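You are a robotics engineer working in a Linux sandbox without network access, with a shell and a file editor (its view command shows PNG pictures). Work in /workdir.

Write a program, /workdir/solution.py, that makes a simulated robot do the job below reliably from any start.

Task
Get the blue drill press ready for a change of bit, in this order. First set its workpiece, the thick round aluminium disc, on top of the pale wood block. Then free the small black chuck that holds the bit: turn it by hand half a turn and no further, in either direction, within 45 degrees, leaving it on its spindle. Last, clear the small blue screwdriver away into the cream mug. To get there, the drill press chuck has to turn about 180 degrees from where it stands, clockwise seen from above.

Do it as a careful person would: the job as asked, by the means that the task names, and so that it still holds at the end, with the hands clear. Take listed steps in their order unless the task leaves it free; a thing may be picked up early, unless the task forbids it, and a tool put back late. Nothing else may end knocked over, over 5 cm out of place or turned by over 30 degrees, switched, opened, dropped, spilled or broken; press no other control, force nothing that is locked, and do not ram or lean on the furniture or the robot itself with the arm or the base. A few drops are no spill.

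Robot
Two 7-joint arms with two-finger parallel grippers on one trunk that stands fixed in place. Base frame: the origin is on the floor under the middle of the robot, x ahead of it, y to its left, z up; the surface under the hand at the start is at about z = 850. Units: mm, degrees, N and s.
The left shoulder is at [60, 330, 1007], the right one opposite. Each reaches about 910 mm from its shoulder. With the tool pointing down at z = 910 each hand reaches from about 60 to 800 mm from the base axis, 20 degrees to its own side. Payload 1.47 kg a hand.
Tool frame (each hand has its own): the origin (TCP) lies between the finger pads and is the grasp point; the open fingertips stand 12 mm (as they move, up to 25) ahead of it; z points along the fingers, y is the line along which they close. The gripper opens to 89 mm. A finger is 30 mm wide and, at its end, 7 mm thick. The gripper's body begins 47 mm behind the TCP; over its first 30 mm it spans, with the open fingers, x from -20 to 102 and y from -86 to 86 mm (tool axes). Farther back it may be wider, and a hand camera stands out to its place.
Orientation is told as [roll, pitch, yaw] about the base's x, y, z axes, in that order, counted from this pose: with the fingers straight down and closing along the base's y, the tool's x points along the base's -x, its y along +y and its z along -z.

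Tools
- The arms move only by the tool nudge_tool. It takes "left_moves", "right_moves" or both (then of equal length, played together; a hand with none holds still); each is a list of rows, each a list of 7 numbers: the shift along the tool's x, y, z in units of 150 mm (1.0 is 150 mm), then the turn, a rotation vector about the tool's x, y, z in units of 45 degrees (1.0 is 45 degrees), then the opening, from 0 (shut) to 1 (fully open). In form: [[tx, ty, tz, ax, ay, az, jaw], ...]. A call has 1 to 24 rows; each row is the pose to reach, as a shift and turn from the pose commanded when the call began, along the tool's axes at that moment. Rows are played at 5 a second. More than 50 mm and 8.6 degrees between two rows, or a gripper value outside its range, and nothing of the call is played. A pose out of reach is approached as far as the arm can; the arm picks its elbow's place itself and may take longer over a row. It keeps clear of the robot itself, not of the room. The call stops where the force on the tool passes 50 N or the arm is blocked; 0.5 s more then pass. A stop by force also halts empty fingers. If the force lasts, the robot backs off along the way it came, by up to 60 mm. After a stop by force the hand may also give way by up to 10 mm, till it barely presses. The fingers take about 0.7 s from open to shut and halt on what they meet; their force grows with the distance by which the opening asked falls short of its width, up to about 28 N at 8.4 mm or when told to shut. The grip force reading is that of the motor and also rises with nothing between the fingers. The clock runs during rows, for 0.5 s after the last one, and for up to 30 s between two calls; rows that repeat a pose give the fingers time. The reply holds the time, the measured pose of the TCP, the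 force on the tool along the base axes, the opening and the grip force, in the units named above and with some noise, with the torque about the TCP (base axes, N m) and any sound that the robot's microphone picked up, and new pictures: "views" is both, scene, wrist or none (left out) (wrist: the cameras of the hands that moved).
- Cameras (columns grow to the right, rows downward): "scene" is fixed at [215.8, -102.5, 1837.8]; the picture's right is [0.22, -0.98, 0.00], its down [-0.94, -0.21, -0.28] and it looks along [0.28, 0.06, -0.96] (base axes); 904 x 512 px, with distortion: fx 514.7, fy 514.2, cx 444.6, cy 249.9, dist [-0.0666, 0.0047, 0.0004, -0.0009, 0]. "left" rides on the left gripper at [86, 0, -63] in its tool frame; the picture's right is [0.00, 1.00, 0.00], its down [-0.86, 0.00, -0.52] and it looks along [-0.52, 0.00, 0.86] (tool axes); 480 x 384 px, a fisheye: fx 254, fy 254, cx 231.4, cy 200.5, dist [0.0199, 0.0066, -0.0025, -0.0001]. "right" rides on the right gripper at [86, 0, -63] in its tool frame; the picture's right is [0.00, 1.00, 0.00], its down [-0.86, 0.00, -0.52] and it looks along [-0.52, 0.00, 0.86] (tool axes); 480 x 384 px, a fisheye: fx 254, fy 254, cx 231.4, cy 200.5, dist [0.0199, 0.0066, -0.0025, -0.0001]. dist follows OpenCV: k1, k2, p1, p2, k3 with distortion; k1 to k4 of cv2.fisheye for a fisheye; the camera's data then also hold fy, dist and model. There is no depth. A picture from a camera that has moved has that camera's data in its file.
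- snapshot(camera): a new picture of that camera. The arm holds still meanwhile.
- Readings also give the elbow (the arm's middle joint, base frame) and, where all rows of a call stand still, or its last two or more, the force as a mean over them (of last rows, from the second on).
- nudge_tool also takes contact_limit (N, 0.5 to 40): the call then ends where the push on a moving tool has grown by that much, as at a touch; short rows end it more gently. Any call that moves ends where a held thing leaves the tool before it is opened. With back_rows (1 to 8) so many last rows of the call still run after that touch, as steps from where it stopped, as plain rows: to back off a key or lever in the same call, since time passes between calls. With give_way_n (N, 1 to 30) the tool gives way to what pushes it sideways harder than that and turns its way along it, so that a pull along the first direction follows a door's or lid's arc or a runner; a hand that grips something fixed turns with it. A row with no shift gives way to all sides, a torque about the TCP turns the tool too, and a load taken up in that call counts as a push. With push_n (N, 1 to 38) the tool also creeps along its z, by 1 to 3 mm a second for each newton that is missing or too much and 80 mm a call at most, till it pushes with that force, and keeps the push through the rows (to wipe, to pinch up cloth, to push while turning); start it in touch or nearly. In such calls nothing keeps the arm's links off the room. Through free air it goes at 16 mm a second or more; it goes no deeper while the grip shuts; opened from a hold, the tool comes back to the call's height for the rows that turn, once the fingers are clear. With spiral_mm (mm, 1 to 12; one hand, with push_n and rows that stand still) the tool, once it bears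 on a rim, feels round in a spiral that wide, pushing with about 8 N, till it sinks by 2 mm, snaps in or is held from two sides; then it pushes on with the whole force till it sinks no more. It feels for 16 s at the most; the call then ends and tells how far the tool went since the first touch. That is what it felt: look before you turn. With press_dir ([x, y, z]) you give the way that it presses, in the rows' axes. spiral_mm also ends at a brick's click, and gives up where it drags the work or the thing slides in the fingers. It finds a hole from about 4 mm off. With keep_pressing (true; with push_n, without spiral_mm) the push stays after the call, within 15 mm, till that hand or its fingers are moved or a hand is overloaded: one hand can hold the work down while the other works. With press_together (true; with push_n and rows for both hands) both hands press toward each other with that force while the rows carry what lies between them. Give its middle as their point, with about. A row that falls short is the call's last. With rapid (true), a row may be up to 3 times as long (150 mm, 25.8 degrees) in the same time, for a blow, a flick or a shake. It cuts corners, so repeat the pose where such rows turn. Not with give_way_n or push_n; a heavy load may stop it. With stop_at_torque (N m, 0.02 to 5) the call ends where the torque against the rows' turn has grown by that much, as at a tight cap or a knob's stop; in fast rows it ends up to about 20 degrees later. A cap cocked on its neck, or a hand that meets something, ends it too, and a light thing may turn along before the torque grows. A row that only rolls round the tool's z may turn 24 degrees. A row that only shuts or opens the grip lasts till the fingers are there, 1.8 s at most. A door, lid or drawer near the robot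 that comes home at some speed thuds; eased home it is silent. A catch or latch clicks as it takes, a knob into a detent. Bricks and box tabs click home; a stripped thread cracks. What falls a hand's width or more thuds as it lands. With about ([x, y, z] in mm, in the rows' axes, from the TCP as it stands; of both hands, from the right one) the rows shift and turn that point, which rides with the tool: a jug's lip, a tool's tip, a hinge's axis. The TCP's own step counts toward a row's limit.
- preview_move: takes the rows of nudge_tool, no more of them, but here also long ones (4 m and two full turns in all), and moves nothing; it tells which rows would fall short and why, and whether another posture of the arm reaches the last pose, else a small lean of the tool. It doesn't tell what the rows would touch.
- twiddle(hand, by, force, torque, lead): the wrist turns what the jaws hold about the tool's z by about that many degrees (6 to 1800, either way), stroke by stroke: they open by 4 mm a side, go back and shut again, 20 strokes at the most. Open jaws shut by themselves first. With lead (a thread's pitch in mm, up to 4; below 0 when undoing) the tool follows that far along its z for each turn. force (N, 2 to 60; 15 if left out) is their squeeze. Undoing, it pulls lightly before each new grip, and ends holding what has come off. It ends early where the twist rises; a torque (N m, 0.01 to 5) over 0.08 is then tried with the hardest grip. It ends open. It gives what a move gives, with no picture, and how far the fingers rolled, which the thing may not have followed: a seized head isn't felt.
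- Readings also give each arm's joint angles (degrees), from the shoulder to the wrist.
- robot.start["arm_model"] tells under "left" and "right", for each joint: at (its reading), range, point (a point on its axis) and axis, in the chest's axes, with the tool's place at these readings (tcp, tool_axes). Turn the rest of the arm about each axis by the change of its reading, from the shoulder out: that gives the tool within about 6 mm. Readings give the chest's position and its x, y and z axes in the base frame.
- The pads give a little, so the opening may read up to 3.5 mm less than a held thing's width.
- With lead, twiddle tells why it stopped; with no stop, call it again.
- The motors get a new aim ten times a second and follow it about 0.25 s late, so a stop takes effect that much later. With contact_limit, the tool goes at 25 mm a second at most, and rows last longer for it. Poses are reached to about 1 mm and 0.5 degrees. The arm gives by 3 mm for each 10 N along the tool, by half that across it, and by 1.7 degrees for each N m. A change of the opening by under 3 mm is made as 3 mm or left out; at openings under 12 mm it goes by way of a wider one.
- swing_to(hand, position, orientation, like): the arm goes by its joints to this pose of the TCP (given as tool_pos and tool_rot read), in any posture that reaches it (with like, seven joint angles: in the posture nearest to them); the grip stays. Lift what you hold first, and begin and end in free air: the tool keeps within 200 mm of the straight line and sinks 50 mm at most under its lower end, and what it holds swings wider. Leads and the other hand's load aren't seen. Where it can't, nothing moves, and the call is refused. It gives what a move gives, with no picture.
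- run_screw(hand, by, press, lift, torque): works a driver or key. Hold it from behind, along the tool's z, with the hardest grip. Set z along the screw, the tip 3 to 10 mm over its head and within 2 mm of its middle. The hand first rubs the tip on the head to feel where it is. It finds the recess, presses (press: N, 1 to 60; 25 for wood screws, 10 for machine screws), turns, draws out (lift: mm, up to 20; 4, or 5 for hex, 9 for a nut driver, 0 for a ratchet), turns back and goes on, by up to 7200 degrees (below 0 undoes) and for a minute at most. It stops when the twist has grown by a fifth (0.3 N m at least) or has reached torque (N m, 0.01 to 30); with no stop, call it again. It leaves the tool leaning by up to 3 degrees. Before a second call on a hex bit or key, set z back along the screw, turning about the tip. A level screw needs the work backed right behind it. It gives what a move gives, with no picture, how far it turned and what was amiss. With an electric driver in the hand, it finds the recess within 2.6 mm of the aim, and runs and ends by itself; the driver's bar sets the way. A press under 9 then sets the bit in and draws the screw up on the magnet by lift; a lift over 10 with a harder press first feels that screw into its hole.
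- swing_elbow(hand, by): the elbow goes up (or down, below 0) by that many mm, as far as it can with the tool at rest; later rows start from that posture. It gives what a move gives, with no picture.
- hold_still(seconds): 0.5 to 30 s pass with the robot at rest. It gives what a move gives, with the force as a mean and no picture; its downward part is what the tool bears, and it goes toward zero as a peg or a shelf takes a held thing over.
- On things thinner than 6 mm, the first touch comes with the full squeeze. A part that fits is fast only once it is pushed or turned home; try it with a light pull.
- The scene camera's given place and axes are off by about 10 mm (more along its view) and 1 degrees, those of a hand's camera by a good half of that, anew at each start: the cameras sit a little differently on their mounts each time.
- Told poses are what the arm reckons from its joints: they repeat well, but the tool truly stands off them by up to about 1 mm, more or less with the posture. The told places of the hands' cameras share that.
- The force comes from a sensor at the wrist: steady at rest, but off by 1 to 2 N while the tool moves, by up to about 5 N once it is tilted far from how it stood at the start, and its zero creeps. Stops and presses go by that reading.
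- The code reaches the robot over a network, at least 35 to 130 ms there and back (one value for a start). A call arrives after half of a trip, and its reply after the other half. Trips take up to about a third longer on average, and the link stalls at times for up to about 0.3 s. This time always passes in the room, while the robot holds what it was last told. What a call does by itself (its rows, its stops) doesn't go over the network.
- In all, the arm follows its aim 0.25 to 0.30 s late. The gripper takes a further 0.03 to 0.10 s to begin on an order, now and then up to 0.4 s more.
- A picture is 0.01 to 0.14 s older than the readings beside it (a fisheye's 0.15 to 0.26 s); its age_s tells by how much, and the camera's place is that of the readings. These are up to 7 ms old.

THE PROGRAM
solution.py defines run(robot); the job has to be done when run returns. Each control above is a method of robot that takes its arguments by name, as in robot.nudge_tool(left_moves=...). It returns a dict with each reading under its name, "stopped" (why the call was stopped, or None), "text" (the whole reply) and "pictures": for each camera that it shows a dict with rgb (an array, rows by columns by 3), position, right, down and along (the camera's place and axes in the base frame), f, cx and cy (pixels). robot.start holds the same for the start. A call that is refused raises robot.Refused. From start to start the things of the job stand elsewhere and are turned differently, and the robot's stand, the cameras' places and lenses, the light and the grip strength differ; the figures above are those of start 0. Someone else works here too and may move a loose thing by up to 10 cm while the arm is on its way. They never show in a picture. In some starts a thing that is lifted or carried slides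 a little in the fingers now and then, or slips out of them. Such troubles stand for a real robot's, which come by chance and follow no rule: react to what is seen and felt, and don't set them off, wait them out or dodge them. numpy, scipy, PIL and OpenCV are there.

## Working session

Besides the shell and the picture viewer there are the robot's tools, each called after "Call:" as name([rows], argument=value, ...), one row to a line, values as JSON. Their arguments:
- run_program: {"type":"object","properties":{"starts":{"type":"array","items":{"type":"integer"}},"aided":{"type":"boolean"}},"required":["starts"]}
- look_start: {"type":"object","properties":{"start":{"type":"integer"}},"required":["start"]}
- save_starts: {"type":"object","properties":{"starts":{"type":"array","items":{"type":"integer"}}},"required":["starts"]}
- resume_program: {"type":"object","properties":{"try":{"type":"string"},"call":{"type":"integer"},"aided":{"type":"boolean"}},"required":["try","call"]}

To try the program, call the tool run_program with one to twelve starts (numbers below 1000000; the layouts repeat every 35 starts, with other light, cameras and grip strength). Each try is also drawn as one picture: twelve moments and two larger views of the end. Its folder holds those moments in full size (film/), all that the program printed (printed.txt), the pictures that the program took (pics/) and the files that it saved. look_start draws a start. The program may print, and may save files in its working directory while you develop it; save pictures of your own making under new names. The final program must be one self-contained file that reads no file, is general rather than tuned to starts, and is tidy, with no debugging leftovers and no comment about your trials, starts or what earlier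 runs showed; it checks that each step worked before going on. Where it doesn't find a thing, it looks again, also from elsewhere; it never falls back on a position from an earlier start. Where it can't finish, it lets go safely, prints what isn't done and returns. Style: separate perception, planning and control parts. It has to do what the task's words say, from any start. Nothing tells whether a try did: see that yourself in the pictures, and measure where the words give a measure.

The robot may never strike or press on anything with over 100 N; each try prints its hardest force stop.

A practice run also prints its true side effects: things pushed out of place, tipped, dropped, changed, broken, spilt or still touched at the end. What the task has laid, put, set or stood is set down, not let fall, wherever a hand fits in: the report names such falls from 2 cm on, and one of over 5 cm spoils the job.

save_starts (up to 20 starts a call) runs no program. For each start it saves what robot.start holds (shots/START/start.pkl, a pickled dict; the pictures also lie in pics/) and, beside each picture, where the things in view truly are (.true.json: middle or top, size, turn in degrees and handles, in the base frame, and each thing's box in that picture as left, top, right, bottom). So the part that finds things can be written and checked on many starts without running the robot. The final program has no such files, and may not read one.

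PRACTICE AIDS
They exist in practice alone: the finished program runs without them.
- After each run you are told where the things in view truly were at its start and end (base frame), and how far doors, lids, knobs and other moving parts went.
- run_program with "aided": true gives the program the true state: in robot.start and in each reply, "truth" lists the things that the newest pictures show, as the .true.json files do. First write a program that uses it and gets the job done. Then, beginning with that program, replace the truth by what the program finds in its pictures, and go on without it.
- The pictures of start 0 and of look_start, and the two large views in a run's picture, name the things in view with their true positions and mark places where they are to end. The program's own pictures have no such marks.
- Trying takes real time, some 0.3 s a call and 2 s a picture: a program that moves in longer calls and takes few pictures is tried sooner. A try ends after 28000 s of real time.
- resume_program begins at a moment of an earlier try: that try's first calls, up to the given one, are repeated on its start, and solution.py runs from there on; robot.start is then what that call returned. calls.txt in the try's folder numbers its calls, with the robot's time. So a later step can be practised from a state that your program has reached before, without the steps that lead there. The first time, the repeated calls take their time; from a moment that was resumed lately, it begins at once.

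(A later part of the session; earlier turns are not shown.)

```bash
cd /workdir && cat src/40_perception.py
```

```text
# ======================================================================================================================
# Perception
# ======================================================================================================================

# A tint is log brightness, log red over green and log blue over green, each counted from the wood of the bench.
USUAL_BENCH = np.array([4.72, 0.2, -0.35])
PAINTS = {  # tint and its spread
    "teal": ((-0.15, -0.42, 0.45), (0.7, 0.18, 0.18)),
    "red": ((-0.8, 1.35, 0.1), (0.8, 0.5, 0.4)),
    "black": ((-1.6, -0.2, 0.3), (0.7, 0.5, 0.5)),
    "blue": ((-0.5, -0.7, 1.1), (0.9, 0.45, 0.33)),
    "cream": ((0.35, -0.11, 0.14), (0.55, 0.12, 0.14)),
    "pale wood": ((0.25, -0.04, -0.02), (0.45, 0.12, 0.12)),
    "aluminium": ((0.05, -0.08, 0.22), (0.6, 0.13, 0.13)),
}
CAMERAS = (*HANDS, "scene")
FISHEYE_FIELD = np.radians(61)


def likeness(tints, paint):
    middle, spread_of = np.array(paint, np.float32)
    return np.exp(-0.5 * (((tints - middle) / spread_of) ** 2).sum(axis=-1))


def mean_of_seen(values, axis, least=1):
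    """The mean of the values that are not NaN; with fewer than the least count, the missing ones count as zero."""
    return np.nansum(values, axis=axis) / np.maximum(np.isfinite(values).sum(axis=axis), least)


def looked_up(image, pixels):
    rows = np.resize(pixels.astype(np.float32), (pixels.size // 2048 + 1, 1024, 2))
    values = cv2.remap(image, rows, None, cv2.INTER_LINEAR, borderValue=(np.nan,) * 3)
    return values.reshape(-1, image.shape[2])[:pixels.size // 2].reshape(*pixels.shape[:-1], image.shape[2])


@dataclass(eq=False)
class Camera:
    """What is learnt about a camera: how it sits off its told mount (shift, turn), and its colour cast."""
    doubt: np.ndarray
    mount: np.ndarray = field(default_factory=lambda: np.zeros(6))
    bench: np.ndarray = field(default_factory=USUAL_BENCH.copy)


class View:
    """A picture as tints, NaN where the robot hides the room."""

    def __init__(self, camera, picture, robot_balls):
        axes = np.column_stack([picture[name] for name in ("right", "down", "along")])
        self.camera, self.told = camera, frame(picture["position"], Rotation.from_matrix(axes).as_matrix())
        self.focal = np.array([picture["f"], picture.get("fy", picture["f"])])
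        self.centre = np.array([picture["cx"], picture["cy"]])
        self.bend, self.fisheye = np.array(picture.get("dist", np.zeros(5))), picture.get("model") == "fisheye"
        logs = np.log(cv2.GaussianBlur(picture["rgb"].astype(np.float32), (0, 0), 0.7) + 6)
        self.image = np.dstack([logs.mean(axis=2), logs[..., 0] - logs[..., 1], logs[..., 2] - logs[..., 1]])
        self.image[self._covered(robot_balls)] = np.nan

    @property
    def pose(self):
        return self.told @ frame(self.camera.mount[:3], turn(self.camera.mount[3:]))

    @property
    def eye(self):
        return self.pose[:3, 3]

    def pixel_size(self, points):
        return norm(points - self.eye) / self.focal[0]

    def project(self, points, field_angle=FISHEYE_FIELD):
        x, y, z = np.moveaxis(moved(inverse(self.pose), points), -1, 0)
        k, off_axis = self.bend, np.hypot(x, y) + 1e-9
        angle = np.arctan2(off_axis, z)
        if self.fisheye:
            scale = angle * np.polyval([*k[3::-1], 1], angle ** 2) / off_axis
            u, v = x * scale, y * scale
        else:
            x, y = x / np.maximum(z, 1), y / np.maximum(z, 1)
            r2 = x * x + y * y
            scale = np.polyval([k[4], k[1], k[0], 1], r2) + 2 * (k[2] * y + k[3] * x)
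            u, v = x * scale + k[3] * r2, y * scale + k[2] * r2
        return np.where(angle[..., None] < field_angle, np.stack([u, v], axis=-1) * self.focal + self.centre, -1e4)

    def tints(self, points):
        return looked_up(self.image, self.project(points)) - self.camera.bench.astype(np.float32)

    def edge_image(self):
        edges = edge_field(cv2.GaussianBlur(self.image, (5, 5), 1) * EDGE_WEIGHTS * 1.5)
        return np.dstack([edges.real, edges.imag]).astype(np.float32)

    def edge_strength(self, points, normals):
        """From 1, where a plain edge runs across the normal, to -1, where one runs along it."""
        pixels, middle = self.project(points), points.mean(axis=(0, 1))
        across = unit(self.project(middle + normals, 3.0) - self.project(middle, 3.0))
        doubled = (across[:, 1] + 1j * across[:, 0]) ** 2
        return dot(looked_up(self.edge_image, pixels), np.column_stack([doubled.real, doubled.imag]))

    def _covered(self, balls):
        mask = np.zeros(self.image.shape[:2], np.uint8)
        ring = np.linspace(0, 2 * np.pi, 12, endpoint=False)[:, None]
        for *centre, radius in balls:
            sight = centre - self.eye
            if norm(sight) > radius + 5 and sight @ self.pose[:3, 2] > 0.2 * norm(sight):
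                u = unit(np.cross(sight, self.pose[:3, 0]))
                rim = (u * np.cos(ring) + np.cross(unit(sight), u) * np.sin(ring)) / np.sqrt(1 - (radius / norm(sight)) ** 2)
                pixels = self.project(centre + rim * radius, np.radians(120 if self.fisheye else 75))
                if (pixels > -1e4).all():
                    cv2.fillConvexPoly(mask, pixels.round().astype(np.int32), 1)
        return mask > 0

    def in_sight(self, points, things):
        """Which points no thing stands in front of."""
        rays = points[:, None] + unit(self.eye - points)[:, None] * (2.5 + np.arange(45) ** 1.55)[:, None]
        short_of_eye = norm(rays - points[:, None]) < norm(self.eye - points)[:, None]
        clear = np.ones(len(points), bool)
        for thing in things:
            clear &= ~((thing.distance(rays, 1.0) < -0.3) & short_of_eye).any(axis=1)
        return clear


# ---- Fitting shapes to the edges in pictures ----

EDGE_WEIGHTS = np.array([1.0, 2.0, 2.0], np.float32)
FAINT_EDGE = 0.07


@dataclass
class Edges:
    """A thing's outline in one view: how far, in pixels, the picture's edges lie off it, and how plain they are."""
    view: View
    thing: Thing
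    points: np.ndarray
    normals: np.ndarray
    offsets: np.ndarray
    plainness: np.ndarray

    @property
    def slack(self):
        return np.hypot(0.7, 0.5 / self.view.pixel_size(self.points))

    @property
    def matches(self):
        return (np.abs(self.offsets) < 2 * self.slack) * self.plainness


def outline(view, thing, things):
    """The points of a thing's outline that no thing hides from the view, their normals and their solids' colours."""
    eye, step = moved(inverse(thing.pose), view.eye), max(2.0, 3.5 * view.pixel_size(thing.position))
    parts = [(solid.colour, *solid.outline(eye, step)) for solid in thing.solids if solid.colour]
    colours = np.concatenate([[colour] * len(points) for colour, points, _ in parts])
    points = moved(thing.pose, np.concatenate([part[1] for part in parts]))
    normals = np.concatenate([part[2] for part in parts]) @ thing.pose[:3, :3].T
    seen = view.in_sight(points, things)
    return points[seen], normals[seen], colours[seen]


def find_edges(view, thing, things, reach):
    """Looks across the outline for the nearest plain edge, up to a reach in mm."""
    points, normals, colours = outline(view, thing, things)
    half = int(np.clip(reach / view.pixel_size(thing.position), 3, 30))
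    steps = np.arange(-half - 3, half + 4)
    tints = view.tints(points[:, None] + (normals * view.pixel_size(points)[:, None])[:, None] * steps[:, None])
    seen = np.isfinite(tints[:, half:half + 7]).all(axis=(1, 2))
    points, normals, colours, tints = points[seen], normals[seen], colours[seen], tints[seen]

    change = np.nan_to_num(norm((tints[:, 3:-1] - tints[:, 1:-3]) * EDGE_WEIGHTS))
    before, here, after = change[:, :-2], change[:, 1:-1], change[:, 2:]
    plainness = (here >= np.maximum(before, after)) * here ** 2 / (here ** 2 + FAINT_EDGE ** 2)
    for colour in set(colours) & set(PAINTS):
        alike = np.nan_to_num(likeness(tints[colours == colour], PAINTS[colour]), nan=0.5)
        plainness[colours == colour] *= np.clip(2 * (alike[:, 1:-5] - alike[:, 5:-1]), 0, 1)
    best = np.arange(len(points)), (plainness * np.exp(-(steps[3:-3] / half) ** 2)).argmax(axis=1)
    fraction = (after - before)[best] / (2 * (2 * here - before - after)[best] + 1e-6)
    return Edges(view, thing, points, normals, best[1] - half + np.clip(fraction, -0.5, 0.5), plainness[best])


def fit(things, views, others, reaches, cameras=(), doubt=(10, 10, 0.05, 0.01, 0.01, 10)):
    """Moves things, and the mounts of the given cameras, until the outlines lie on the edges in the views."""
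    things, cameras = list(things), list(cameras)
    firmness = np.concatenate([doubt] * len(things) + [camera.doubt for camera in cameras]) ** -2.0
    state = np.concatenate([np.zeros(6 * len(things))] + [camera.mount for camera in cameras])
    for reach in reaches:
        rows, offsets, slacks, weights, spans = [], [], [], [], []
        for (index, thing), view in itertools.product(enumerate(things), views):
            edges = find_edges(view, thing, things + others, reach)
            pixel, axes = view.pixel_size(edges.points), view.pose[:3, :3]
            slopes = np.zeros((len(pixel), len(things) + len(cameras), 6))
            slopes[:, index] = np.hstack([edges.normals, np.radians(np.cross(edges.points - thing.position, edges.normals))])
            if view.camera in cameras:
                lever = np.radians(np.cross(edges.points - view.eye, edges.normals))
                slopes[:, len(things) + cameras.index(view.camera)] = -np.hstack([edges.normals @ axes, lever @ axes])
            rows.append(slopes.reshape(len(pixel), len(state)) / pixel[:, None])
            offsets.append(edges.offsets)
            slacks.append(edges.slack)
            weights.append(edges.plainness / edges.slack ** 2 / 4)
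            spans.append(np.maximum(reach / pixel / 3, edges.slack))
        rows, offsets, slacks, weights, spans = map(np.concatenate, (rows, offsets, slacks, weights, spans))
        step = np.zeros(len(state))
        for narrowing in (2, 1, 1, 0.5, 0.5):
            trusted = rows.T * weights / (1 + ((offsets - rows @ step) / np.maximum(spans * narrowing, slacks)) ** 2)
            step = np.linalg.solve(trusted @ rows + np.diag(firmness), trusted @ offsets - firmness * state)
        state += step
        for index, (thing, change) in enumerate(zip(things, step.reshape(-1, 6))):
            things[index] = thing.at(frame(thing.position + change[:3], turn(change[3:]) @ thing.pose[:3, :3]))
        for camera, mount in zip(cameras, state.reshape(-1, 6)[len(things):]):
            camera.mount = mount.copy()
    return things


# ---- Searching ----

def grid(*ranges):
    return np.stack(np.meshgrid(*ranges, indexing="ij"), axis=-1)


def search_press(views, around, reach, step):
    """The pose of the press that puts its painted parts on their colours best, and how well, from 0 to 1."""
    table = grid((-65, -20, 25), (-70, -50, 50, 70), [PRESS_TABLE - 3]).reshape(-1, 3)
    head = grid((-25, 20, 70), (-28, 28), (265, 330)).reshape(-1, 3)
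    handle = grid((-138, -118, -98), [-75], [190]).reshape(-1, 3)
    beside = np.array([(-105, y, 0) for y in (-60, 0, 60)] + [(x, y, 0) for x in (-70, 10) for y in (-110, 110)])
    places = grid(*(np.arange(-span, span + 1, step) for span in reach), [0]).reshape(-1, 3) + around
    best = (0.0, None)
    for yaw in np.arange(-24, 25, np.clip(step / 2, 3, 8)):
        def painted(points, colour):
            points = places[:, None] + moved(upright((0, 0, 0), yaw), points)
            return mean_of_seen(np.hstack([likeness(view.tints(points), PAINTS[colour]) for view in views]), 1, 3)

        score = (painted(table, "teal") + painted(head, "teal") + painted(handle, "red") - painted(beside, "teal")) / 3
        if score.max() > best[0]:
            best = (score.max(), upright(places[score.argmax()], yaw))
    return best


@dataclass
class Rest:
    """A way in which a loose thing lies on a level support, and the face by which it shows from above."""
    shape: Thing
    pose: np.ndarray
    face_height: float
    paint: tuple
    least_score: float
    yaws: range = range(1)
    plain: bool = False
    least_points: int = 0


RESTS = (
    Rest(BLOCK, frame(), BLOCK_SIZE[2] - 1, PAINTS["pale wood"], 0.36, range(0, 180, 5)),
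    Rest(MUG, frame(), MUG_HEIGHT - 1, PAINTS["cream"], 0.28),
    Rest(DISC, frame(EZ * DISC_HEIGHT / 2), DISC_HEIGHT - 1, PAINTS["aluminium"], 0.36, plain=True),
    Rest(DISC, frame(EZ * DISC_WIDTH / 2, turn(EY * 90)), 43, PAINTS["aluminium"], 0.36, range(0, 180, 15), least_points=100),
    Rest(DRIVER, frame(EZ * HANDLE_WIDTH / 2), HANDLE_WIDTH / 2, PAINTS["blue"], 0.28, range(0, 180, 10)),
)
CELL = 2.0


def edge_field(image):
    """Edges as complex numbers: their length tells how plain, their angle is twice the edge's direction."""
    across, along = np.gradient(image, axis=(0, 1))
    tensor = ((across + 1j * along) ** 2).sum(axis=-1)
    return tensor * (1 / (np.abs(tensor) + (FAINT_EDGE / 2) ** 2))


def correlated(image, kernel):
    return cv2.filter2D(image.astype(np.float32), -1, kernel.astype(np.float32), borderType=cv2.BORDER_CONSTANT)


def search_plane(rest, views, centre, reach):
    """Likely places of a thing that rests at the centre's height, with scores, the best first.

    The views are laid on the plane of its face and compared with the face's edges and paint."""
    cells = centre + grid(*(np.arange(-span, span, CELL) for span in reach), [rest.face_height])[:, :, 0]
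    edges, alike = [], []
    for view in views:
        tints = view.tints(cells)
        tints[unit(view.eye - cells)[..., 2] < 0.25] = np.nan
        edges.append(edge_field(tints * EDGE_WEIGHTS))
        alike.append(likeness(tints, rest.paint))
    edges, roughness, alike = (mean_of_seen(np.array(maps), 0) for maps in (edges, np.abs(edges), alike))
    patch = grid(*[np.arange(-45, 46) * CELL] * 2, [rest.face_height])[:, :, 0]
    scores = []
    for yaw in rest.yaws:
        local = moved(inverse(upright((0, 0, 0), yaw) @ rest.pose), patch)
        face = np.clip(0.5 - rest.shape.solids[0].distance(local) / CELL, 0, 1)
        border = edge_field(ndimage.gaussian_filter(face, 0.6)[..., None] / 8)
        on_edges = (correlated(edges.real, border.real) + correlated(edges.imag, border.imag)) / np.abs(border).sum()
        scores.append(np.maximum(on_edges, 0) * correlated(alike, face) / face.sum())
    best, yaws = np.max(scores, axis=0), np.array(rest.yaws)[np.argmax(scores, axis=0)]
    if rest.plain:
        best *= np.minimum(1, 1.25 - ndimage.uniform_filter(roughness, 11))
    peaks = (best == ndimage.maximum_filter(best, 15)) & (best > rest.least_score)
    found = [(score, rest.shape.at(upright(cell - EZ * rest.face_height, yaw) @ rest.pose))
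             for score, cell, yaw in zip(best[peaks], cells[peaks], yaws[peaks])]
    return sorted(found, key=lambda pair: -pair[0])


def search_shifts(thing, views, others):
    """Level shifts of a thing by up to about 100 mm, with how much speaks for its outline there, the best first."""
    fine, tiles = grid(*[np.arange(-20, 21, 2.5)] * 2, [0])[:, :, 0], np.arange(-2, 3) * 42.5
    evidence = np.zeros((len(tiles), len(fine), len(tiles), len(fine)))
    for view, (i, x), (j, y) in itertools.product(views, enumerate(tiles), enumerate(tiles)):
        there = thing.at(shifted(thing.pose, (x, y, 0)))
        points, normals, _ = (part[::2] for part in outline(view, there, [there] + others))
        evidence[i, :, j] += np.nansum(view.edge_strength(points + fine[:, :, None], normals) - 0.2, axis=-1)
    evidence = evidence.reshape(len(tiles) * len(fine), -1)
    peaks = np.argwhere((evidence == ndimage.maximum_filter(evidence, 9)) & (evidence > 0))
    found = [(evidence[i, j], thing.at(shifted(thing.pose, (2.5 * i - 105, 2.5 * j - 105, 0)))) for i, j in peaks]
    return sorted(found, key=lambda pair: -pair[0])


def align(view, things):
    """Shifts a camera's mount roughly to where the outlines of things at known places show best."""
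    shifts = grid(*[np.arange(-60, 61, 2.0)] * 2, [0])[:, :, 0]
    outlines = [outline(view, thing, things) for thing in things]
    evidence = sum(np.nansum(view.edge_strength(points + shifts[:, :, None], normals), axis=-1) for points, normals, _ in outlines)
    view.camera.mount[:3] -= shifts.reshape(-1, 3)[evidence.argmax()] @ view.told[:3, :3]


def shaft_plainness(driver, views, others):
    """How plainly a thin line runs on from the handle where the shaft should be."""
    shaft = grid(np.linspace(HANDLE_LENGTH / 2 + 8, DRIVER_TIP[0] - 6, 12), [0], [0]).reshape(-1, 3)
    shaft, total = moved(driver.pose, shaft), 0.0
    for view in views:
        across = unit(np.cross(driver.pose[:3, 0], view.eye - shaft[6]))
        flank = 2 + 1.5 * view.pixel_size(shaft[6])
        offsets = grid(np.linspace(-2, 2, 9), (-flank, 0, flank)).sum(axis=-1)
        tints = view.tints(shaft[:, None, None] + offsets[..., None] * across)
        tints = tints[np.isfinite(tints).all(axis=(1, 2, 3)) & view.in_sight(shaft, others)]
        if len(tints) > 5:
            left, right = (np.median(tints[:, :, 1] - tints[:, :, side], axis=0) * EDGE_WEIGHTS for side in (0, 2))
            total += np.sqrt(np.maximum(dot(left, right), 0)).max()
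    return total


def handle_plainness(mug, views, others):
    """How plainly the loop of the mug's handle stands out from what lies to both sides of it."""
    angles = np.radians(np.linspace(-60, 70, 10))[:, None]
    loop = moved(mug.pose, EX * (39 + 33 * np.cos(angles)) + EZ * (55 + 27 * np.sin(angles)))
    along = (EZ * np.cos(angles) - EX * np.sin(angles)) @ mug.pose[:3, :3].T
    contrasts = []
    for view in views:
        across = unit(np.cross(along, view.eye - loop)) * 11
        on, left, right = (view.tints(loop + by) for by in (0, across, -across))
        contrast = np.sqrt(np.clip(dot((on - left) * EDGE_WEIGHTS, (on - right) * EDGE_WEIGHTS), 0, 0.1))
        contrasts.append(np.where(view.in_sight(loop, others), contrast * likeness(on, PAINTS["cream"]), np.nan))
    return mean_of_seen(np.array(contrasts), None, 10)


def chamfer_gleam(disc, view):
    """How much the near side of the disc's upper rim outshines both face and flank; only its top face is chamfered."""
    towards = unit((view.eye - disc.position) * (1, 1, 0))
    radial = turn(EZ * np.linspace(-70, 70, 20)[:, None]) @ towards
    profile = [(18, 0), (23.5, 0), (24.3, 0.8), (25.2, 1.7), (26, 2.5), (26, 3.5), (26, 8)]
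    points = np.array([disc.position + radial * radius + EZ * (DISC_HEIGHT / 2 - down) for radius, down in profile])
    light = view.tints(points)[..., 0]
    gleam = np.nan_to_num(light[1:-1].max(axis=0) - light[[0, -1]].max(axis=0))
    return np.sort(gleam)[-5:].mean()


def turned_right(thing, views, others):
    """Settles what the outline leaves open: which way the screwdriver points, and where the mug's handle is."""
    if thing.name == DRIVER.name:
        return max((thing.at(thing.pose @ upright((0, 0, 0), yaw)) for yaw in (0, 180)),
                   key=lambda driver: shaft_plainness(driver, views, others))
    if thing.name == MUG.name:
        return max((thing.at(upright(thing.position, yaw)) for yaw in range(0, 360, 8)),
                   key=lambda mug: handle_plainness(mug, views, others + [replace(thing, solids=thing.solids[:1])]))
    return thing


def handle_in_mug(mug, views):
    """How well the views show the screwdriver's handle where it would be with the tip in the mug, from 0 to 1."""
    spots = grid(*[np.arange(-32, 33, 4)] * 2, [0]).reshape(-1, 3)
    spots = mug.position + spots[norm(spots) < 33]
    tips, mouths = spots[::3, None] + EZ * MUG_FLOOR, spots[None] + EZ * MUG_HEIGHT
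    handles = tips[:, :, None] + unit(mouths - tips)[:, :, None] * (SHAFT_LENGTH + np.linspace(35, 64, 6))[:, None]
    alike = np.concatenate([likeness(view.tints(handles), PAINTS["blue"]) for view in views], axis=-1)
    return mean_of_seen(alike, -1, 5).max()


class Clutter:
    """Whatever else stands on the bench: space that is dark in all views, or, low down, unlike the bench in all."""
    CELL = 8.0

    def __init__(self, views, press, known):
        self.corner = press.position + (-320, -240, 6)
        cells = self.corner + grid(range(62), range(112), range(44)) * self.CELL
        seen = dark = strange = 0
        for view in views:
            tints = view.tints(cells)
            seen += np.isfinite(tints[..., 0])
            dark += (tints[..., 0] < -0.6) & (norm(tints[..., 1:] - PAINTS["black"][0][1:]) < 0.27)
            strange += norm(tints[..., 1:]) > 0.2
        filled = (dark >= 3) & (dark >= 0.8 * seen)
        filled[..., :2] |= ((strange >= 2) & (strange >= 0.8 * seen))[..., :2]
        for thing in known:
            filled[filled] = thing.distance(cells[filled]) > 25
        labels = ndimage.label(filled, np.ones((3, 3, 3)))[0]
        filled &= np.bincount(labels.ravel())[labels] > np.where(np.arange(44) < 2, 1, 25)
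        filled = np.maximum.accumulate(filled[..., ::-1], axis=2)[..., ::-1]
        self.gaps = (ndimage.distance_transform_edt(~filled) - 1) * self.CELL

    def distance(self, points):
        places = (points - self.corner) / self.CELL
        inside = np.clip(places, 0, np.array(self.gaps.shape) - 1)
        gaps = ndimage.map_coordinates(self.gaps, np.moveaxis(inside, -1, 0), order=1)
        return np.where((places == inside).all(axis=-1), gaps, np.hypot(np.maximum(gaps, 0), norm(places - inside) * self.CELL))


# ---- Keeping track ----

@dataclass
class Sighting:
    """A thing as fitted to some views: the length of its outline in sight, in points, and the share found there."""
    thing: Thing
    points: int
    match: float

    @property
    def in_view(self):
        return self.points >= 16

    @property
    def sure(self):
        return self.in_view and self.match > 0.6

    @property
    def gone(self):
        return self.in_view and self.match < 0.4


def sighting(guess, views, others, reaches=(8, 4, 2, 2)):
    thing, = fit([guess], views, others, reaches, doubt=(10, 10, 0.4, 0.01, 0.01, 10))
    matches = np.concatenate([find_edges(view, thing, [thing] + others, 2).matches for view in views])
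    level = shifted(thing.pose, EZ * (guess.position[2] - thing.position[2]))
    return Sighting(thing.at(level), len(matches), mean_of_seen(matches, 0))


class Scene:
    """Where the things are, as the cameras tell. For a lost thing, it keeps the place to begin looking at."""

    def __init__(self, body):
        self.body = body
        self.cameras = {name: Camera(np.repeat((5, 0.6), 3) * (2 if name == "scene" else 1)) for name in CAMERAS}
        self.press, self.clutter = None, None
        self.things, self.lost = {}, {}
        self.driver_stowed = False

    def view(self, camera, load=NO_LOAD):
        picture = self.body.picture(camera)
        balls = [load + (0, 0, 0, 5)]
        for hand, arm in self.body.arms.items():
            centres, radii = arm.link_balls(self.body.joints(hand))
            own = np.concatenate([finger_balls(self.body.opening(hand)), palm_balls(self.body.opening(hand))])
            balls += [np.column_stack([centres[0], radii + 10]), moved_balls(self.body.pose(hand), own) + (0, 0, 0, 4)]
        return View(self.cameras[camera], picture, np.concatenate(balls))

    def others(self, name):
        return [self.press] + [thing for thing in self.things.values() if thing.name != name]

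    def spot_press(self, views):
        """Finds the press roughly, by its colours, anywhere within the arms' reach."""
        score, pose = search_press(views, np.array([750, 0, BENCH_Z]), (300, 450), 15)
        self.press = PRESS.at(pose) if score > 0.5 else None

    def take_stock(self, hand_views, overview):
        """Measures the cameras and all things together, in the hands' views from several sides and the scene camera's."""
        views, cameras = [*hand_views, overview], self.cameras.values()
        bench = moved(self.press.pose, grid(range(-300, -100, 15), range(-200, 400, 15), [0]).reshape(-1, 3))
        for camera in cameras:
            tints = np.concatenate([view.tints(bench) for view in views if view.camera is camera])
            camera.mount = np.zeros(6)
            if np.isfinite(tints[:, 0]).sum() > 100:
                camera.bench = camera.bench + np.nanmedian(tints, axis=0)
        pose = search_press(hand_views, self.press.position, (48, 48), 6)[1]
        self.press, = fit([PRESS.at(pose)], hand_views, [], (35, 25, 15, 8, 5, 3), cameras)
        if not sighting(self.press, hand_views, [], ()).sure:
            self.press = None
            raise Trouble("the drill press does not show clearly")
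        self.things, self.lost = {}, {rest.shape.name: None for rest in RESTS}
        self.search(hand_views)
        align(overview, self.others(None))
        self.search(views)
        if self.lost:
            raise Trouble(f"no {' and no '.join(self.lost)} is seen")
        self.press, *things = fit(self.others(None), views, [], (12, 8, 5, 3, 3), cameras)
        self.things = {thing.name: thing for thing in things}
        self.clutter = Clutter(views, self.press, [self.press, *things])

    def update(self, views, target=None):
        """Checks the things against new views, the target closely, and searches for those that are lost."""
        for name in list(self.things):
            self._follow(name, views, name == target)
        if DRIVER.name in self.lost and MUG.name in self.things and handle_in_mug(self.things[MUG.name], views) > 0.5:
            self.things.pop(DRIVER.name, None)
            del self.lost[DRIVER.name]
            self.driver_stowed = True
        self.search(views)

    def search(self, views):
        for name in list(self.lost):
            self._search(name, views)

    def _follow(self, name, views, closely):
        known, others = self.things[name], self.others(name)
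        there = sighting(known, views, others)
        if closely or there.gone:
            shifts = search_shifts(known, views, others)
            stayed = max((evidence for evidence, thing in shifts if norm(thing.position - known.position) < 8), default=0)
            rival, guess = shifts[0] if shifts else (0, known)
            seen = sighting(guess, views, others) if rival > 1.4 * stayed + 8 else there
            if seen.sure and (not there.sure or seen.match > there.match + 0.08):
                self._note(seen.thing)
            elif there.sure or there.in_view and not there.gone and stayed > 0.7 * rival:
                self._note(there.thing if there.sure else known)
            elif there.in_view:
                self.lost[name] = known.position

    def _note(self, thing):
        self.things[thing.name] = thing
        self.lost.pop(thing.name, None)

    def _search(self, name, views):
        """Searches round the place where the thing stood, or else the whole bench, on all that may bear it."""
        known, others, candidates = self.things.get(name), self.others(name), []
        centre, reach = (known.position, (200, 200)) if known else (self.press.position + (-110, 120, 0), (320, 470))
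        supports = [(self.press, PRESS_TABLE), (self.things.get(BLOCK.name), BLOCK_SIZE[2])]
        supports = [(thing, height) for thing, height in supports if thing and thing.name != name]
        for rest, level in itertools.product(RESTS, [0] + [height for _, height in supports]):
            if rest.shape.name == name:
                for score, guess in search_plane(rest, views, np.array([*centre[:2], BENCH_Z + level]), reach):
                    under = np.array([[*guess.position[:2], BENCH_Z + 15]])
                    if level == max([0] + [height for thing, height in supports if thing.distance(under)[0] < 0]):
                        candidates.append((score, guess, rest))
        for _, guess, rest in sorted(candidates, key=lambda candidate: -candidate[0])[:5]:
            if (seen := sighting(guess, views, others)).sure and seen.points >= rest.least_points:
                self._note(turned_right(seen.thing, views, others))
                return

    def disc_is_on_block(self):
        x, y, z = moved(inverse(self.things[BLOCK.name].pose), self.things[DISC.name].position)
        return abs(x) < BLOCK_SIZE[0] / 2 - DISC_WIDTH / 2 and abs(y) < 12 and abs(z - BLOCK_SIZE[2] - DISC_HEIGHT / 2) < 6
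```

```bash
cd /workdir && cat src/10_geometry.py src/20_shapes.py src/30_robot_model.py src/60_control.py
```

```text
"""Gets a drill press ready for a change of bit.

Sets the aluminium disc on the wood block, turns the chuck half a turn clockwise and puts the screwdriver into the
mug. The parts: geometry and shapes, perception, planning, control, the job. Units are mm, degrees and N.
"""
import functools
import itertools
import warnings
from dataclasses import dataclass, field, replace

import cv2
import numpy as np
from scipy import ndimage
from scipy.optimize import least_squares
from scipy.sparse.csgraph import dijkstra
from scipy.spatial.transform import Rotation

# ======================================================================================================================
# Geometry
# ======================================================================================================================

HANDS = ("left", "right")
EX, EY, EZ = np.eye(3)
FINGERS_DOWN = np.diag([-1.0, 1.0, -1.0])


class Trouble(Exception):
    """A step did not go as planned."""


def norm(v):
    return np.linalg.norm(v, axis=-1)


def dot(a, b):
    return (a * b).sum(axis=-1)


def unit(v):
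    return v / (norm(v)[..., None] + 1e-12)


def turn(vector):
    """The rotation matrix of a rotation vector in degrees."""
    return Rotation.from_rotvec(np.array(vector, float), degrees=True).as_matrix()


def turn_vector(matrix):
    return Rotation.from_matrix(matrix).as_rotvec(degrees=True)


def frame(position=(0, 0, 0), rotation=np.eye(3)):
    pose = np.eye(4)
    pose[:3, :3], pose[:3, 3] = rotation, position
    return pose


def upright(position, yaw=0.0):
    return frame(position, turn(EZ * yaw))


def yaw_of(pose):
    return np.degrees(np.arctan2(pose[1, 0], pose[0, 0]))


def closing_yaw(tool):
    """The direction, seen from above, of the line along which the fingers close."""
    return np.degrees(np.arctan2(tool[1, 1], tool[0, 1]))


def wrapped(angle, period=360.0):
    return (angle + period / 2) % period - period / 2


def shifted(pose, by):
    return frame(by) @ pose


def swung(pose, pivot, vector):
    """A pose turned about a pivot by a rotation vector."""
    return frame(pivot, turn(vector)) @ shifted(pose, -pivot)


def moved(pose, points):
    return points @ pose[:3, :3].T + pose[:3, 3]


def moved_balls(pose, balls):
    return np.column_stack([moved(pose, balls[:, :3]), balls[:, 3]])


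def riding(poses, points):
    """The same points moved with each of many poses; further columns, such as radii, are left out."""
    return points[:, :3] @ poses[:, :3, :3].transpose(0, 2, 1) + poses[:, None, :3, 3]


def inverse(pose):
    return np.linalg.inv(pose)


def leaning(heading, tilt, spin=0.0):
    """Tool axes with the fingers leaning from straight down towards a heading; with no spin the camera trails."""
    return turn(EZ * heading) @ turn(-EY * tilt) @ FINGERS_DOWN @ turn(EZ * spin)


def gap_between(a, b):
    """Distance and angle between two poses."""
    return norm(a[:3, 3] - b[:3, 3]), norm(turn_vector(a[:3, :3].T @ b[:3, :3]))


def sampled(poses, step, angle):
    """The poses after the first along straight lines through the given ones, at most a step and an angle apart."""
    samples = []
    for a, b in zip(poses, poses[1:]):
        spin = turn_vector(a[:3, :3].T @ b[:3, :3])
        count = max(1, int(np.ceil(max(norm(b[:3, 3] - a[:3, 3]) / step, norm(spin) / angle))))
        for share in np.arange(1, count + 1) / count:
            samples.append(frame(a[:3, 3] + share * (b[:3, 3] - a[:3, 3]), a[:3, :3] @ turn(share * spin)))
    return samples


# ======================================================================================================================
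# Shapes of the things
# ======================================================================================================================

BENCH_Z = 850.0


class Box:
    """A box with rounded edges between two corners."""

    def __init__(self, low, high, rounding=0.0, colour=None):
        self.low, self.high = np.array(low, float), np.array(high, float)
        self.centre, self.core = (self.low + self.high) / 2, (self.high - self.low) / 2 - rounding
        self.rounding, self.colour = rounding, colour

    def distance(self, points):
        out = np.abs(points - self.centre) - self.core
        return norm(np.maximum(out, 0)) + np.minimum(out.max(axis=-1), 0) - self.rounding

    def outline(self, eye, step):
        """Points on the edges that the eye can make out, and the normals there, outward and across the sight."""
        points, normals = [np.zeros((0, 3))], [np.zeros((0, 3))]
        eye = eye - self.centre
        for (i, j, k), a, b in itertools.product(((0, 1, 2), (1, 2, 0), (2, 0, 1)), (-1, 1), (-1, 1)):
            corner = np.zeros(3)
            corner[j], corner[k] = a * self.core[j], b * self.core[k]
            sight = eye - corner
            if shows(self, a * sight[j] > self.rounding, b * sight[k] > self.rounding):
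                normal = unit(np.cross(np.eye(3)[i], sight))
                normal *= np.copysign(1, a * normal[j] + b * normal[k])
                along = spread(2 * self.core[i], step)[:, None] * 2 - 1
                points.append(self.centre + corner + normal * self.rounding + along * self.core[i] * np.eye(3)[i])
                normals.append(np.tile(normal, (len(along), 1)))
        return np.concatenate(points), np.concatenate(normals)


class Rod:
    """A cylinder or cone between two points; with a wall it is a cup, open at its end."""

    def __init__(self, start, end, radius, end_radius=None, colour=None, wall=None, floor=0.0):
        self.start, self.end = np.array(start, float), np.array(end, float)
        self.radii = (radius, end_radius or radius)
        self.axis, self.length = unit(self.end - self.start), norm(self.end - self.start)
        self.colour, self.wall, self.floor = colour, wall, floor
        reach = max(self.radii) * np.sqrt(1 - self.axis ** 2)
        self.low, self.high = np.minimum(self.start, self.end) - reach, np.maximum(self.start, self.end) + reach

    def distance(self, points):
        offset = points - self.start
        along = offset @ self.axis
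        radial = np.sqrt(np.maximum((offset * offset).sum(axis=-1) - along ** 2, 0))
        side = radial - np.interp(along, (0, self.length), self.radii)
        if self.wall:
            side = np.maximum(side, np.minimum(-side - self.wall, along - self.floor))
        cap = np.abs(along - self.length / 2) - self.length / 2
        return np.hypot(np.maximum(side, 0), np.maximum(cap, 0)) + np.minimum(np.maximum(side, cap), 0)

    def outline(self, eye, step):
        """Points on both flanks and round both rims, and the normals there, outward and across the sight."""
        u = unit(np.cross(self.axis, eye - self.start))
        v = np.cross(u, self.axis)
        sine = min(0.9, self.radii[0] / abs((eye - self.start) @ v))
        share = spread(self.length, step)[:, None]
        points, normals = [], []
        for side in (-1, 1):
            normal = side * u * np.sqrt(1 - sine ** 2) + v * sine
            points.append(self.start + share * self.length * self.axis + normal * np.interp(share, (0, 1), self.radii))
            normals.append(np.tile(normal, (len(share), 1)))
        for centre, radius, out in ((self.start, self.radii[0], -self.axis), (self.end, self.radii[1], self.axis)):
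            angles = 2 * np.pi * spread(2 * np.pi * radius, step)[:, None]
            radial = u * np.cos(angles) + v * np.sin(angles)
            sight = eye - centre - radius * radial
            facing, normal = dot(sight, radial) > 0, unit(np.cross(np.cross(self.axis, radial), sight))
            inset = facing[:, None] * self.wall if self.wall and centre is self.end else 0
            seen = shows(self, facing, sight @ out > 0)
            points.append((centre + (radius - inset) * radial)[seen])
            normals.append((normal * np.copysign(1, dot(normal, radial + out))[:, None])[seen])
        return np.concatenate(points), np.concatenate(normals)


def shows(solid, one_face_seen, other_face_seen):
    """A painted solid is told by its silhouette, any other by each edge in sight."""
    return one_face_seen | other_face_seen if solid.colour == "any" else one_face_seen != other_face_seen


def spread(length, step):
    count = max(2, round(length / step))
    return (np.arange(count) + 0.5) / count


@dataclass(eq=False)
class Thing:
    name: str
    solids: tuple
    pose: np.ndarray = field(default_factory=frame)

    def at(self, pose):
        return replace(self, pose=pose)

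    @property
    def position(self):
        return self.pose[:3, 3]

    def distance(self, points, limit=60.0):
        """Signed distance of points from the thing, cut off at a limit."""
        local = moved(inverse(self.pose), points)
        low = np.min([solid.low for solid in self.solids], axis=0) - limit
        high = np.max([solid.high for solid in self.solids], axis=0) + limit
        near = ((local > low) & (local < high)).all(axis=-1)
        result = np.full(near.shape, limit)
        if near.any():
            local = local[near]
            result[near] = np.minimum(np.min([solid.distance(local) for solid in self.solids], axis=0), limit)
        return result


PRESS_TABLE = 35.0
CHUCK_TOP, CHUCK_WIDTH, CHUCK_FLAT = 167.0, 22.0, 30.0
DISC_WIDTH, DISC_HEIGHT = 52.0, 24.0
BLOCK_SIZE = np.array([160.0, 60.0, 43.0])
MUG_RADIUS, MUG_HEIGHT, MUG_WALL, MUG_FLOOR = 39.0, 95.0, 4.0, 8.0
HANDLE_LENGTH, HANDLE_WIDTH, SHAFT_LENGTH = 69.0, 11.0, 51.0
DRIVER_TIP = EX * (HANDLE_LENGTH / 2 + SHAFT_LENGTH)

# The origin of the press is on the bench under its spindle, with x towards the column.
PRESS = Thing("drill press", (
    Box((-80, -85, 0), (160, 85, PRESS_TABLE), 6, "teal"),
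    Box((-40, -42, 250), (160, 42, 345), 10, "teal"),
    Rod((0, 0, 135), (0, 0, CHUCK_TOP), 6.5, 11, "black"),
    Rod((-88, -75, 190), (-148, -75, 190), 13, colour="red"),
    Rod((0, 0, CHUCK_TOP), (0, 0, 250), 11),
    Rod((0, 0, 84), (0, 0, 135), 2),
    Rod((-15, 0, 190), (-15, -79, 190), 5),
    Rod((-15, -75, 190), (-88, -75, 190), 5),
    Rod((-40, 0, 293), (-60, 0, 293), 9),
    Rod((130, 0, 35), (130, 0, 250), 15),
    Rod((115, 0, 345), (115, 0, 480), 45),
    Box((-72, -38, 30), (72, -33, 38)),
    Box((-72, 33, 30), (72, 38, 38)),
    Box((-72, -38, 30), (-67, 38, 38)),
    Box((67, -38, 30), (72, 38, 38)),
    Box((-55, -100, 0), (-30, 100, 20)),
    Box((110, -100, 0), (135, 100, 20)),
))
# Spaces in the press's frame that the arms keep out of: behind and above it, and, before they have looked, wherever
# things may stand.
BACKDROP = Thing("backdrop", (Box((130, -1500, 0), (600, 1500, 1200)), Box((40, -1500, 440), (600, 1500, 1200))))
UNSEEN = Thing("unseen", (Box((-380, -600, 0), (300, 900, 110)), Box((-50, -600, 0), (300, 900, 330))))
DISC = Thing("disc", (Rod(-EZ * DISC_HEIGHT / 2, EZ * DISC_HEIGHT / 2, DISC_WIDTH / 2, colour="any"),))
BLOCK = Thing("block", (Box(BLOCK_SIZE * (-0.5, -0.5, 0), BLOCK_SIZE * (0.5, 0.5, 1), 1, "any"),))
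# The mug's handle is on its x side.
MUG = Thing("mug", (
    Rod((0, 0, 0), (0, 0, MUG_HEIGHT), MUG_RADIUS, colour="any", wall=MUG_WALL, floor=MUG_FLOOR),
    Box((37, -7, 22), (77, 7, 88), 6),
))
# The screwdriver's origin is the middle of its handle, with x towards the tip.
DRIVER = Thing("screwdriver", (
    Rod(-EX * HANDLE_LENGTH / 2, EX * HANDLE_LENGTH / 2, HANDLE_WIDTH / 2, colour="blue"),
    Rod(EX * HANDLE_LENGTH / 2, DRIVER_TIP, 1.5),
))
# Where its handle may stand out of the mug, in the mug's frame.
DRIVER_IN_MUG = Thing("stowed screwdriver", (Rod((0, 0, MUG_HEIGHT), (0, 0, 130), 55),))

SHAPES = {thing.name: thing for thing in (DISC, BLOCK, MUG, DRIVER)}

# Balls (x, y, z, radius) that fill the things which are carried.
NO_LOAD = np.zeros((0, 4))
FILLING = {
    DISC.name: np.array([(15 * np.cos(a), 15 * np.sin(a), 0, 10) for a in np.arange(8) * np.pi / 4]),
    DRIVER.name: np.array([(x, 0, 0, 4.5 if x < 30 else 1.5) for x in np.linspace(-28, DRIVER_TIP[0] - 2, 12)]),
}


# ======================================================================================================================
# The robot's body
# ======================================================================================================================

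FULL_OPENING = 88.8
FINGER_WIDTH = 30.0
SHOULDER_LEAN_BACK = 68.0
CAMERA_AT = np.array([86.0, 0.0, -63.0])
CAMERA_ALONG = unit(np.array([-0.515, 0.0, 0.857]))


def fingertip_ahead(opening):
    """How far the fingertips stand ahead of the TCP: they ride on links of 55 mm."""
    return np.sqrt(55.0 ** 2 - (opening / 2 - 8.9) ** 2) - 30.0


def finger_balls(opening):
    """Balls (x, y, z, radius) in the tool frame that fill the two pads and their backs."""
    half, tip = opening / 2, fingertip_ahead(opening)
    balls = [(x, half + 3.5, tip - back, 3.5) for x in (-12, 0, 12) for back in (3, 13, 24, 35)]
    balls += [(x, half + 8, tip - back, 6) for x in (-7, 7) for back in (15, 28)]
    return np.array(balls + [(x, -y, z, r) for x, y, z, r in balls])


def palm_balls(opening):
    """Balls in the tool frame that fill the rest of the hand: links, body, camera, bracket and wrist flange."""
    half, tip, share = opening / 2, fingertip_ahead(opening), opening / FULL_OPENING
    root = np.array([half + 11, tip - 46])
    knuckle = np.array([49 + 29 * share, -46 - 24 * share])
    side = [(0, *root, 14), (0, *(root + knuckle) / 2, 10), (0, *knuckle, 10), (0, *(root + [20, -76]) / 2, 13),
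            (0, 28, -74, 27), (0, 20, -105, 33), (0, 14, -135, 38), (-47, 8, -87, 14), (-47, 8, -108, 14)]
    side += [(x, y, -57, 10) for x in (-12, 15) for y in (14, 41)]
    middle = [(0, 0, -74, 27), (90, 0, -81, 22), (69, 0, -97, 9), (54, 0, -107, 9), (40, 0, -116, 9)]
    middle += [(0, 0, z, 41) for z in (-165, -195, -225, -255)]
    return np.array(side + [(x, -y, z, r) for x, y, z, r in side] + middle)


HAND_HULL = np.array([(0, 30, -10, 35), (0, -30, -10, 35), (0, 40, -70, 48), (0, -40, -70, 48), (90, 0, -81, 24),
                      (-15, 0, -105, 52), (0, 0, -150, 45)], float)


class Arm:
    """Kinematics of one arm, for many postures at once, and balls that fill its links."""

    def __init__(self, start, hand):
        model, chest = start["arm_model"][hand], np.array(start["chest axes"], float).T
        to_base = frame(start["chest position"], Rotation.from_matrix(chest).as_matrix())
        self.hand = hand
        self.zero = np.array(model["at"], float)
        self.low, self.high = np.array(model["range"], float).T
        self.low[1] = max(self.low[1], -SHOULDER_LEAN_BACK)
        self.points = moved(to_base, np.array(model["point"], float))
        self.axes = unit(np.array(model["axis"], float) @ to_base[:3, :3].T)
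        self.tool = to_base @ frame(model["tcp"], Rotation.from_matrix(np.array(model["tool_axes"]).T).as_matrix())
        self.crosses = np.array([np.cross(axis, np.eye(3)).T for axis in self.axes])
        self.link_of_ball, self.balls = self._fill_links()

    def _fill_links(self):
        shoulder, _, upper, elbow, wrist, _, flange = self.points
        along = self.axes[4] * np.sign(self.axes[4] @ (wrist - elbow))
        down, across = self.tool[:3, 2], self.axes[5]
        head = flange + down * (down @ (wrist - flange))
        balls = [(1, shoulder + (upper - shoulder) * share, 68) for share in (0.3, 0.6, 0.9)]
        balls += [(3, elbow + self.axes[3] * side, 58) for side in (-30, 30)]
        balls += [(3, wrist - along * back, 52) for back in (340, 290, 240, 190)]
        bow = across if self.hand == "left" else -across
        balls += [(4, wrist - along * back + bow * side, 44) for back, side in ((145, 15), (100, 45), (50, 62), (0, 58))]
        balls += [(5, wrist + across * side, 40) for side in (-20, 20)] + [(5, (wrist + head) / 2, 48)]
        return np.array([link for link, _, _ in balls]), np.array([[*centre, r] for _, centre, r in balls])

    def links(self, joints):
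        """How each link has moved from the model's posture: (postures, 7, 4, 4)."""
        angles = np.radians(np.atleast_2d(joints) - self.zero)[..., None, None]
        steps = np.tile(np.eye(4), (len(angles), 7, 1, 1))
        steps[..., :3, :3] += np.sin(angles) * self.crosses + (1 - np.cos(angles)) * (self.crosses @ self.crosses)
        steps[..., :3, 3] = self.points - (steps[..., :3, :3] @ self.points[..., None])[..., 0]
        for joint in range(1, 7):
            steps[:, joint] = steps[:, joint - 1] @ steps[:, joint]
        return steps

    def poses(self, joints):
        return self.links(joints)[:, 6] @ self.tool

    def link_balls(self, joints):
        links = self.links(joints)[:, self.link_of_ball]
        centres = (links[..., :3, :3] @ self.balls[:, :3, None])[..., 0] + links[..., :3, 3]
        return centres, self.balls[:, 3]

    def all_balls(self, joints):
        """The links and a coarse hull of the hand."""
        centres, radii = self.link_balls(joints)
        hull = riding(self.poses(joints), HAND_HULL)
        return np.concatenate([centres, hull], axis=1), np.concatenate([radii, HAND_HULL[:, 3]])

    def _jacobian(self, joints):
        links = self.links(joints)
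        poses = links[:, 6] @ self.tool
        axes = (links[..., :3, :3] @ self.axes[..., None])[..., 0]
        points = (links[..., :3, :3] @ self.points[..., None])[..., 0] + links[..., :3, 3]
        columns = np.concatenate([np.cross(axes, poses[:, None, :3, 3] - points), 200 * axes], axis=-1)
        return poses, columns.transpose(0, 2, 1)

    def solve(self, targets, joints, rounds):
        """Least joint motion from the given postures to the target poses; also tells which arrived."""
        joints = np.array(joints, float)
        for remaining in range(rounds, -1, -1):
            poses, jacobian = self._jacobian(joints)
            spin = Rotation.from_matrix(targets[:, :3, :3] @ poses[:, :3, :3].transpose(0, 2, 1)).as_rotvec()
            error = np.concatenate([targets[:, :3, 3] - poses[:, :3, 3], 200 * spin], axis=-1)
            if not remaining or norm(error).max() < 0.3:
                return joints, norm(error) < 1.5
            back = jacobian.transpose(0, 2, 1)
            step = np.degrees(back @ np.linalg.solve(jacobian @ back + 50 * np.eye(6), error[..., None]))[..., 0]
            step *= np.minimum(1, 25 / (np.abs(step).max(axis=1, keepdims=True) + 1e-9))
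            joints = np.clip(joints + step, self.low + 3, self.high - 3)

    def ease(self, joints):
        """How far the postures are from a stretched or folded one, in mm of tool motion per radian."""
        return np.linalg.svd(self._jacobian(joints)[1], compute_uv=False)[:, -1]

    def room(self, joints):
        """Degrees to the nearest joint limit."""
        return np.minimum(joints - self.low, self.high - joints).min(axis=-1)


# ======================================================================================================================
# Control
# ======================================================================================================================

ROW_SHIFT, ROW_TURN, MAX_ROWS = 150.0, 45.0, 24


class PostureMissed(Trouble):
    def __init__(self, words, joints):
        super().__init__(words)
        self.joints = joints


class Body:
    """The robot's controls and its latest readings."""

    def __init__(self, robot):
        self.robot, self.readings = robot, dict(robot.start)
        self.arms = {hand: Arm(robot.start, hand) for hand in HANDS}
        self.jaws = {hand: min(1.0, self.opening(hand) / FULL_OPENING) for hand in HANDS}
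        self.aims, self.at_rest = {}, True
        self.fresh_pictures = dict(robot.start["pictures"])

    def pose(self, hand):
        angles = self.readings[f"{hand}_tool_rot"]
        axes = Rotation.from_euler("xyz", angles, degrees=True).as_matrix() @ FINGERS_DOWN
        return frame(self.readings[f"{hand}_tool_pos"], axes)

    def aim(self, hand):
        """The pose last commanded, which rows count from; a load can hold the tool a little off it."""
        aim = self.aims.get(hand, self.pose(hand))
        distance, angle = gap_between(aim, self.pose(hand))
        return aim if distance < 10 and angle < 4 else self.pose(hand)

    def joints(self, hand):
        return np.array(self.readings[f"{hand}_joint angles"], float)

    def opening(self, hand):
        return self.readings[f"{hand}_opening"]

    def _call(self, control, **arguments):
        try:
            reply = getattr(self.robot, control)(**arguments)
        except self.robot.Refused as refusal:
            raise Trouble(f"{control} was refused: {refusal}") from refusal
        self.readings.update(reply)
        self.at_rest, self.fresh_pictures = control in ("hold_still", "snapshot"), {}
        return reply

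    def settle(self):
        if not self.at_rest:
            self._call("hold_still", seconds=0.5)

    def picture(self, camera):
        self.settle()
        return self.fresh_pictures.pop(camera, None) or self._call("snapshot", camera=camera)["pictures"][camera]

    def set_jaw(self, hand, opening):
        """Opens or shuts the fingers, and tells the opening that they come to."""
        jaw = float(np.clip(opening / FULL_OPENING, 0, 1))
        if jaw != self.jaws[hand]:
            self.jaws[hand] = jaw
            self._call("nudge_tool", **{f"{hand}_moves": [[0, 0, 0, 0, 0, 0, jaw]] * 2})
        return self.opening(hand)

    def glide(self, hand, poses, step=20.0, angle=6.0, touch=None, twist=None):
        """Takes the tool through poses along straight lines; tells why it stopped early, if it did."""
        remaining = sampled([self.aim(hand), *poses], step, angle)
        limits = {name: value for name, value in (("contact_limit", touch), ("stop_at_torque", twist)) if value}
        while remaining:
            batch, remaining = remaining[:MAX_ROWS], remaining[MAX_ROWS:]
            rows = [[*(pose[:3, 3] / ROW_SHIFT).tolist(), *(turn_vector(pose[:3, :3]) / ROW_TURN).tolist(), self.jaws[hand]]
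                    for pose in inverse(self.aim(hand)) @ batch]
            stopped = self._call("nudge_tool", **{f"{hand}_moves": rows}, **limits)["stopped"]
            self.aims[hand] = self.pose(hand) if stopped else batch[-1]
            if stopped:
                return stopped
        return None

    def reach(self, hand, poses, **manner):
        """A glide that has to arrive."""
        stopped = self.glide(hand, poses, **manner)
        distance, angle = gap_between(self.pose(hand), poses[-1])
        if distance > 5 or angle > 4:
            raise Trouble(f"the {hand} hand fell {distance:.0f} mm and {angle:.0f} degrees short ({stopped})")

    def swing(self, hand, postures):
        """Takes the arm through postures, in pieces short enough for it to keep to the straight joint motion."""
        arm = self.arms[hand]
        for before, after in zip(postures, postures[1:]):
            count = int(np.ceil(np.abs(after - before).max() / 45))
            for joints in np.linspace(before, after, count + 1)[1:]:
                pose = arm.poses(joints)[0]
                with warnings.catch_warnings(action="ignore"):
                    angles = Rotation.from_matrix(pose[:3, :3] @ FINGERS_DOWN).as_euler("xyz", degrees=True)
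                try:
                    stopped = self._call("swing_to", hand=hand, position=pose[:3, 3].tolist(),
                                         orientation=angles.tolist(), like=joints.tolist())["stopped"]
                except Trouble as refusal:
                    stopped = refusal
                self.aims[hand] = self.pose(hand) if stopped else pose
                if stopped or norm(arm.all_balls(self.joints(hand))[0] - arm.all_balls(joints)[0]).max() > 40:
                    raise PostureMissed(f"the {hand} arm did not take a posture ({stopped})", joints)
```

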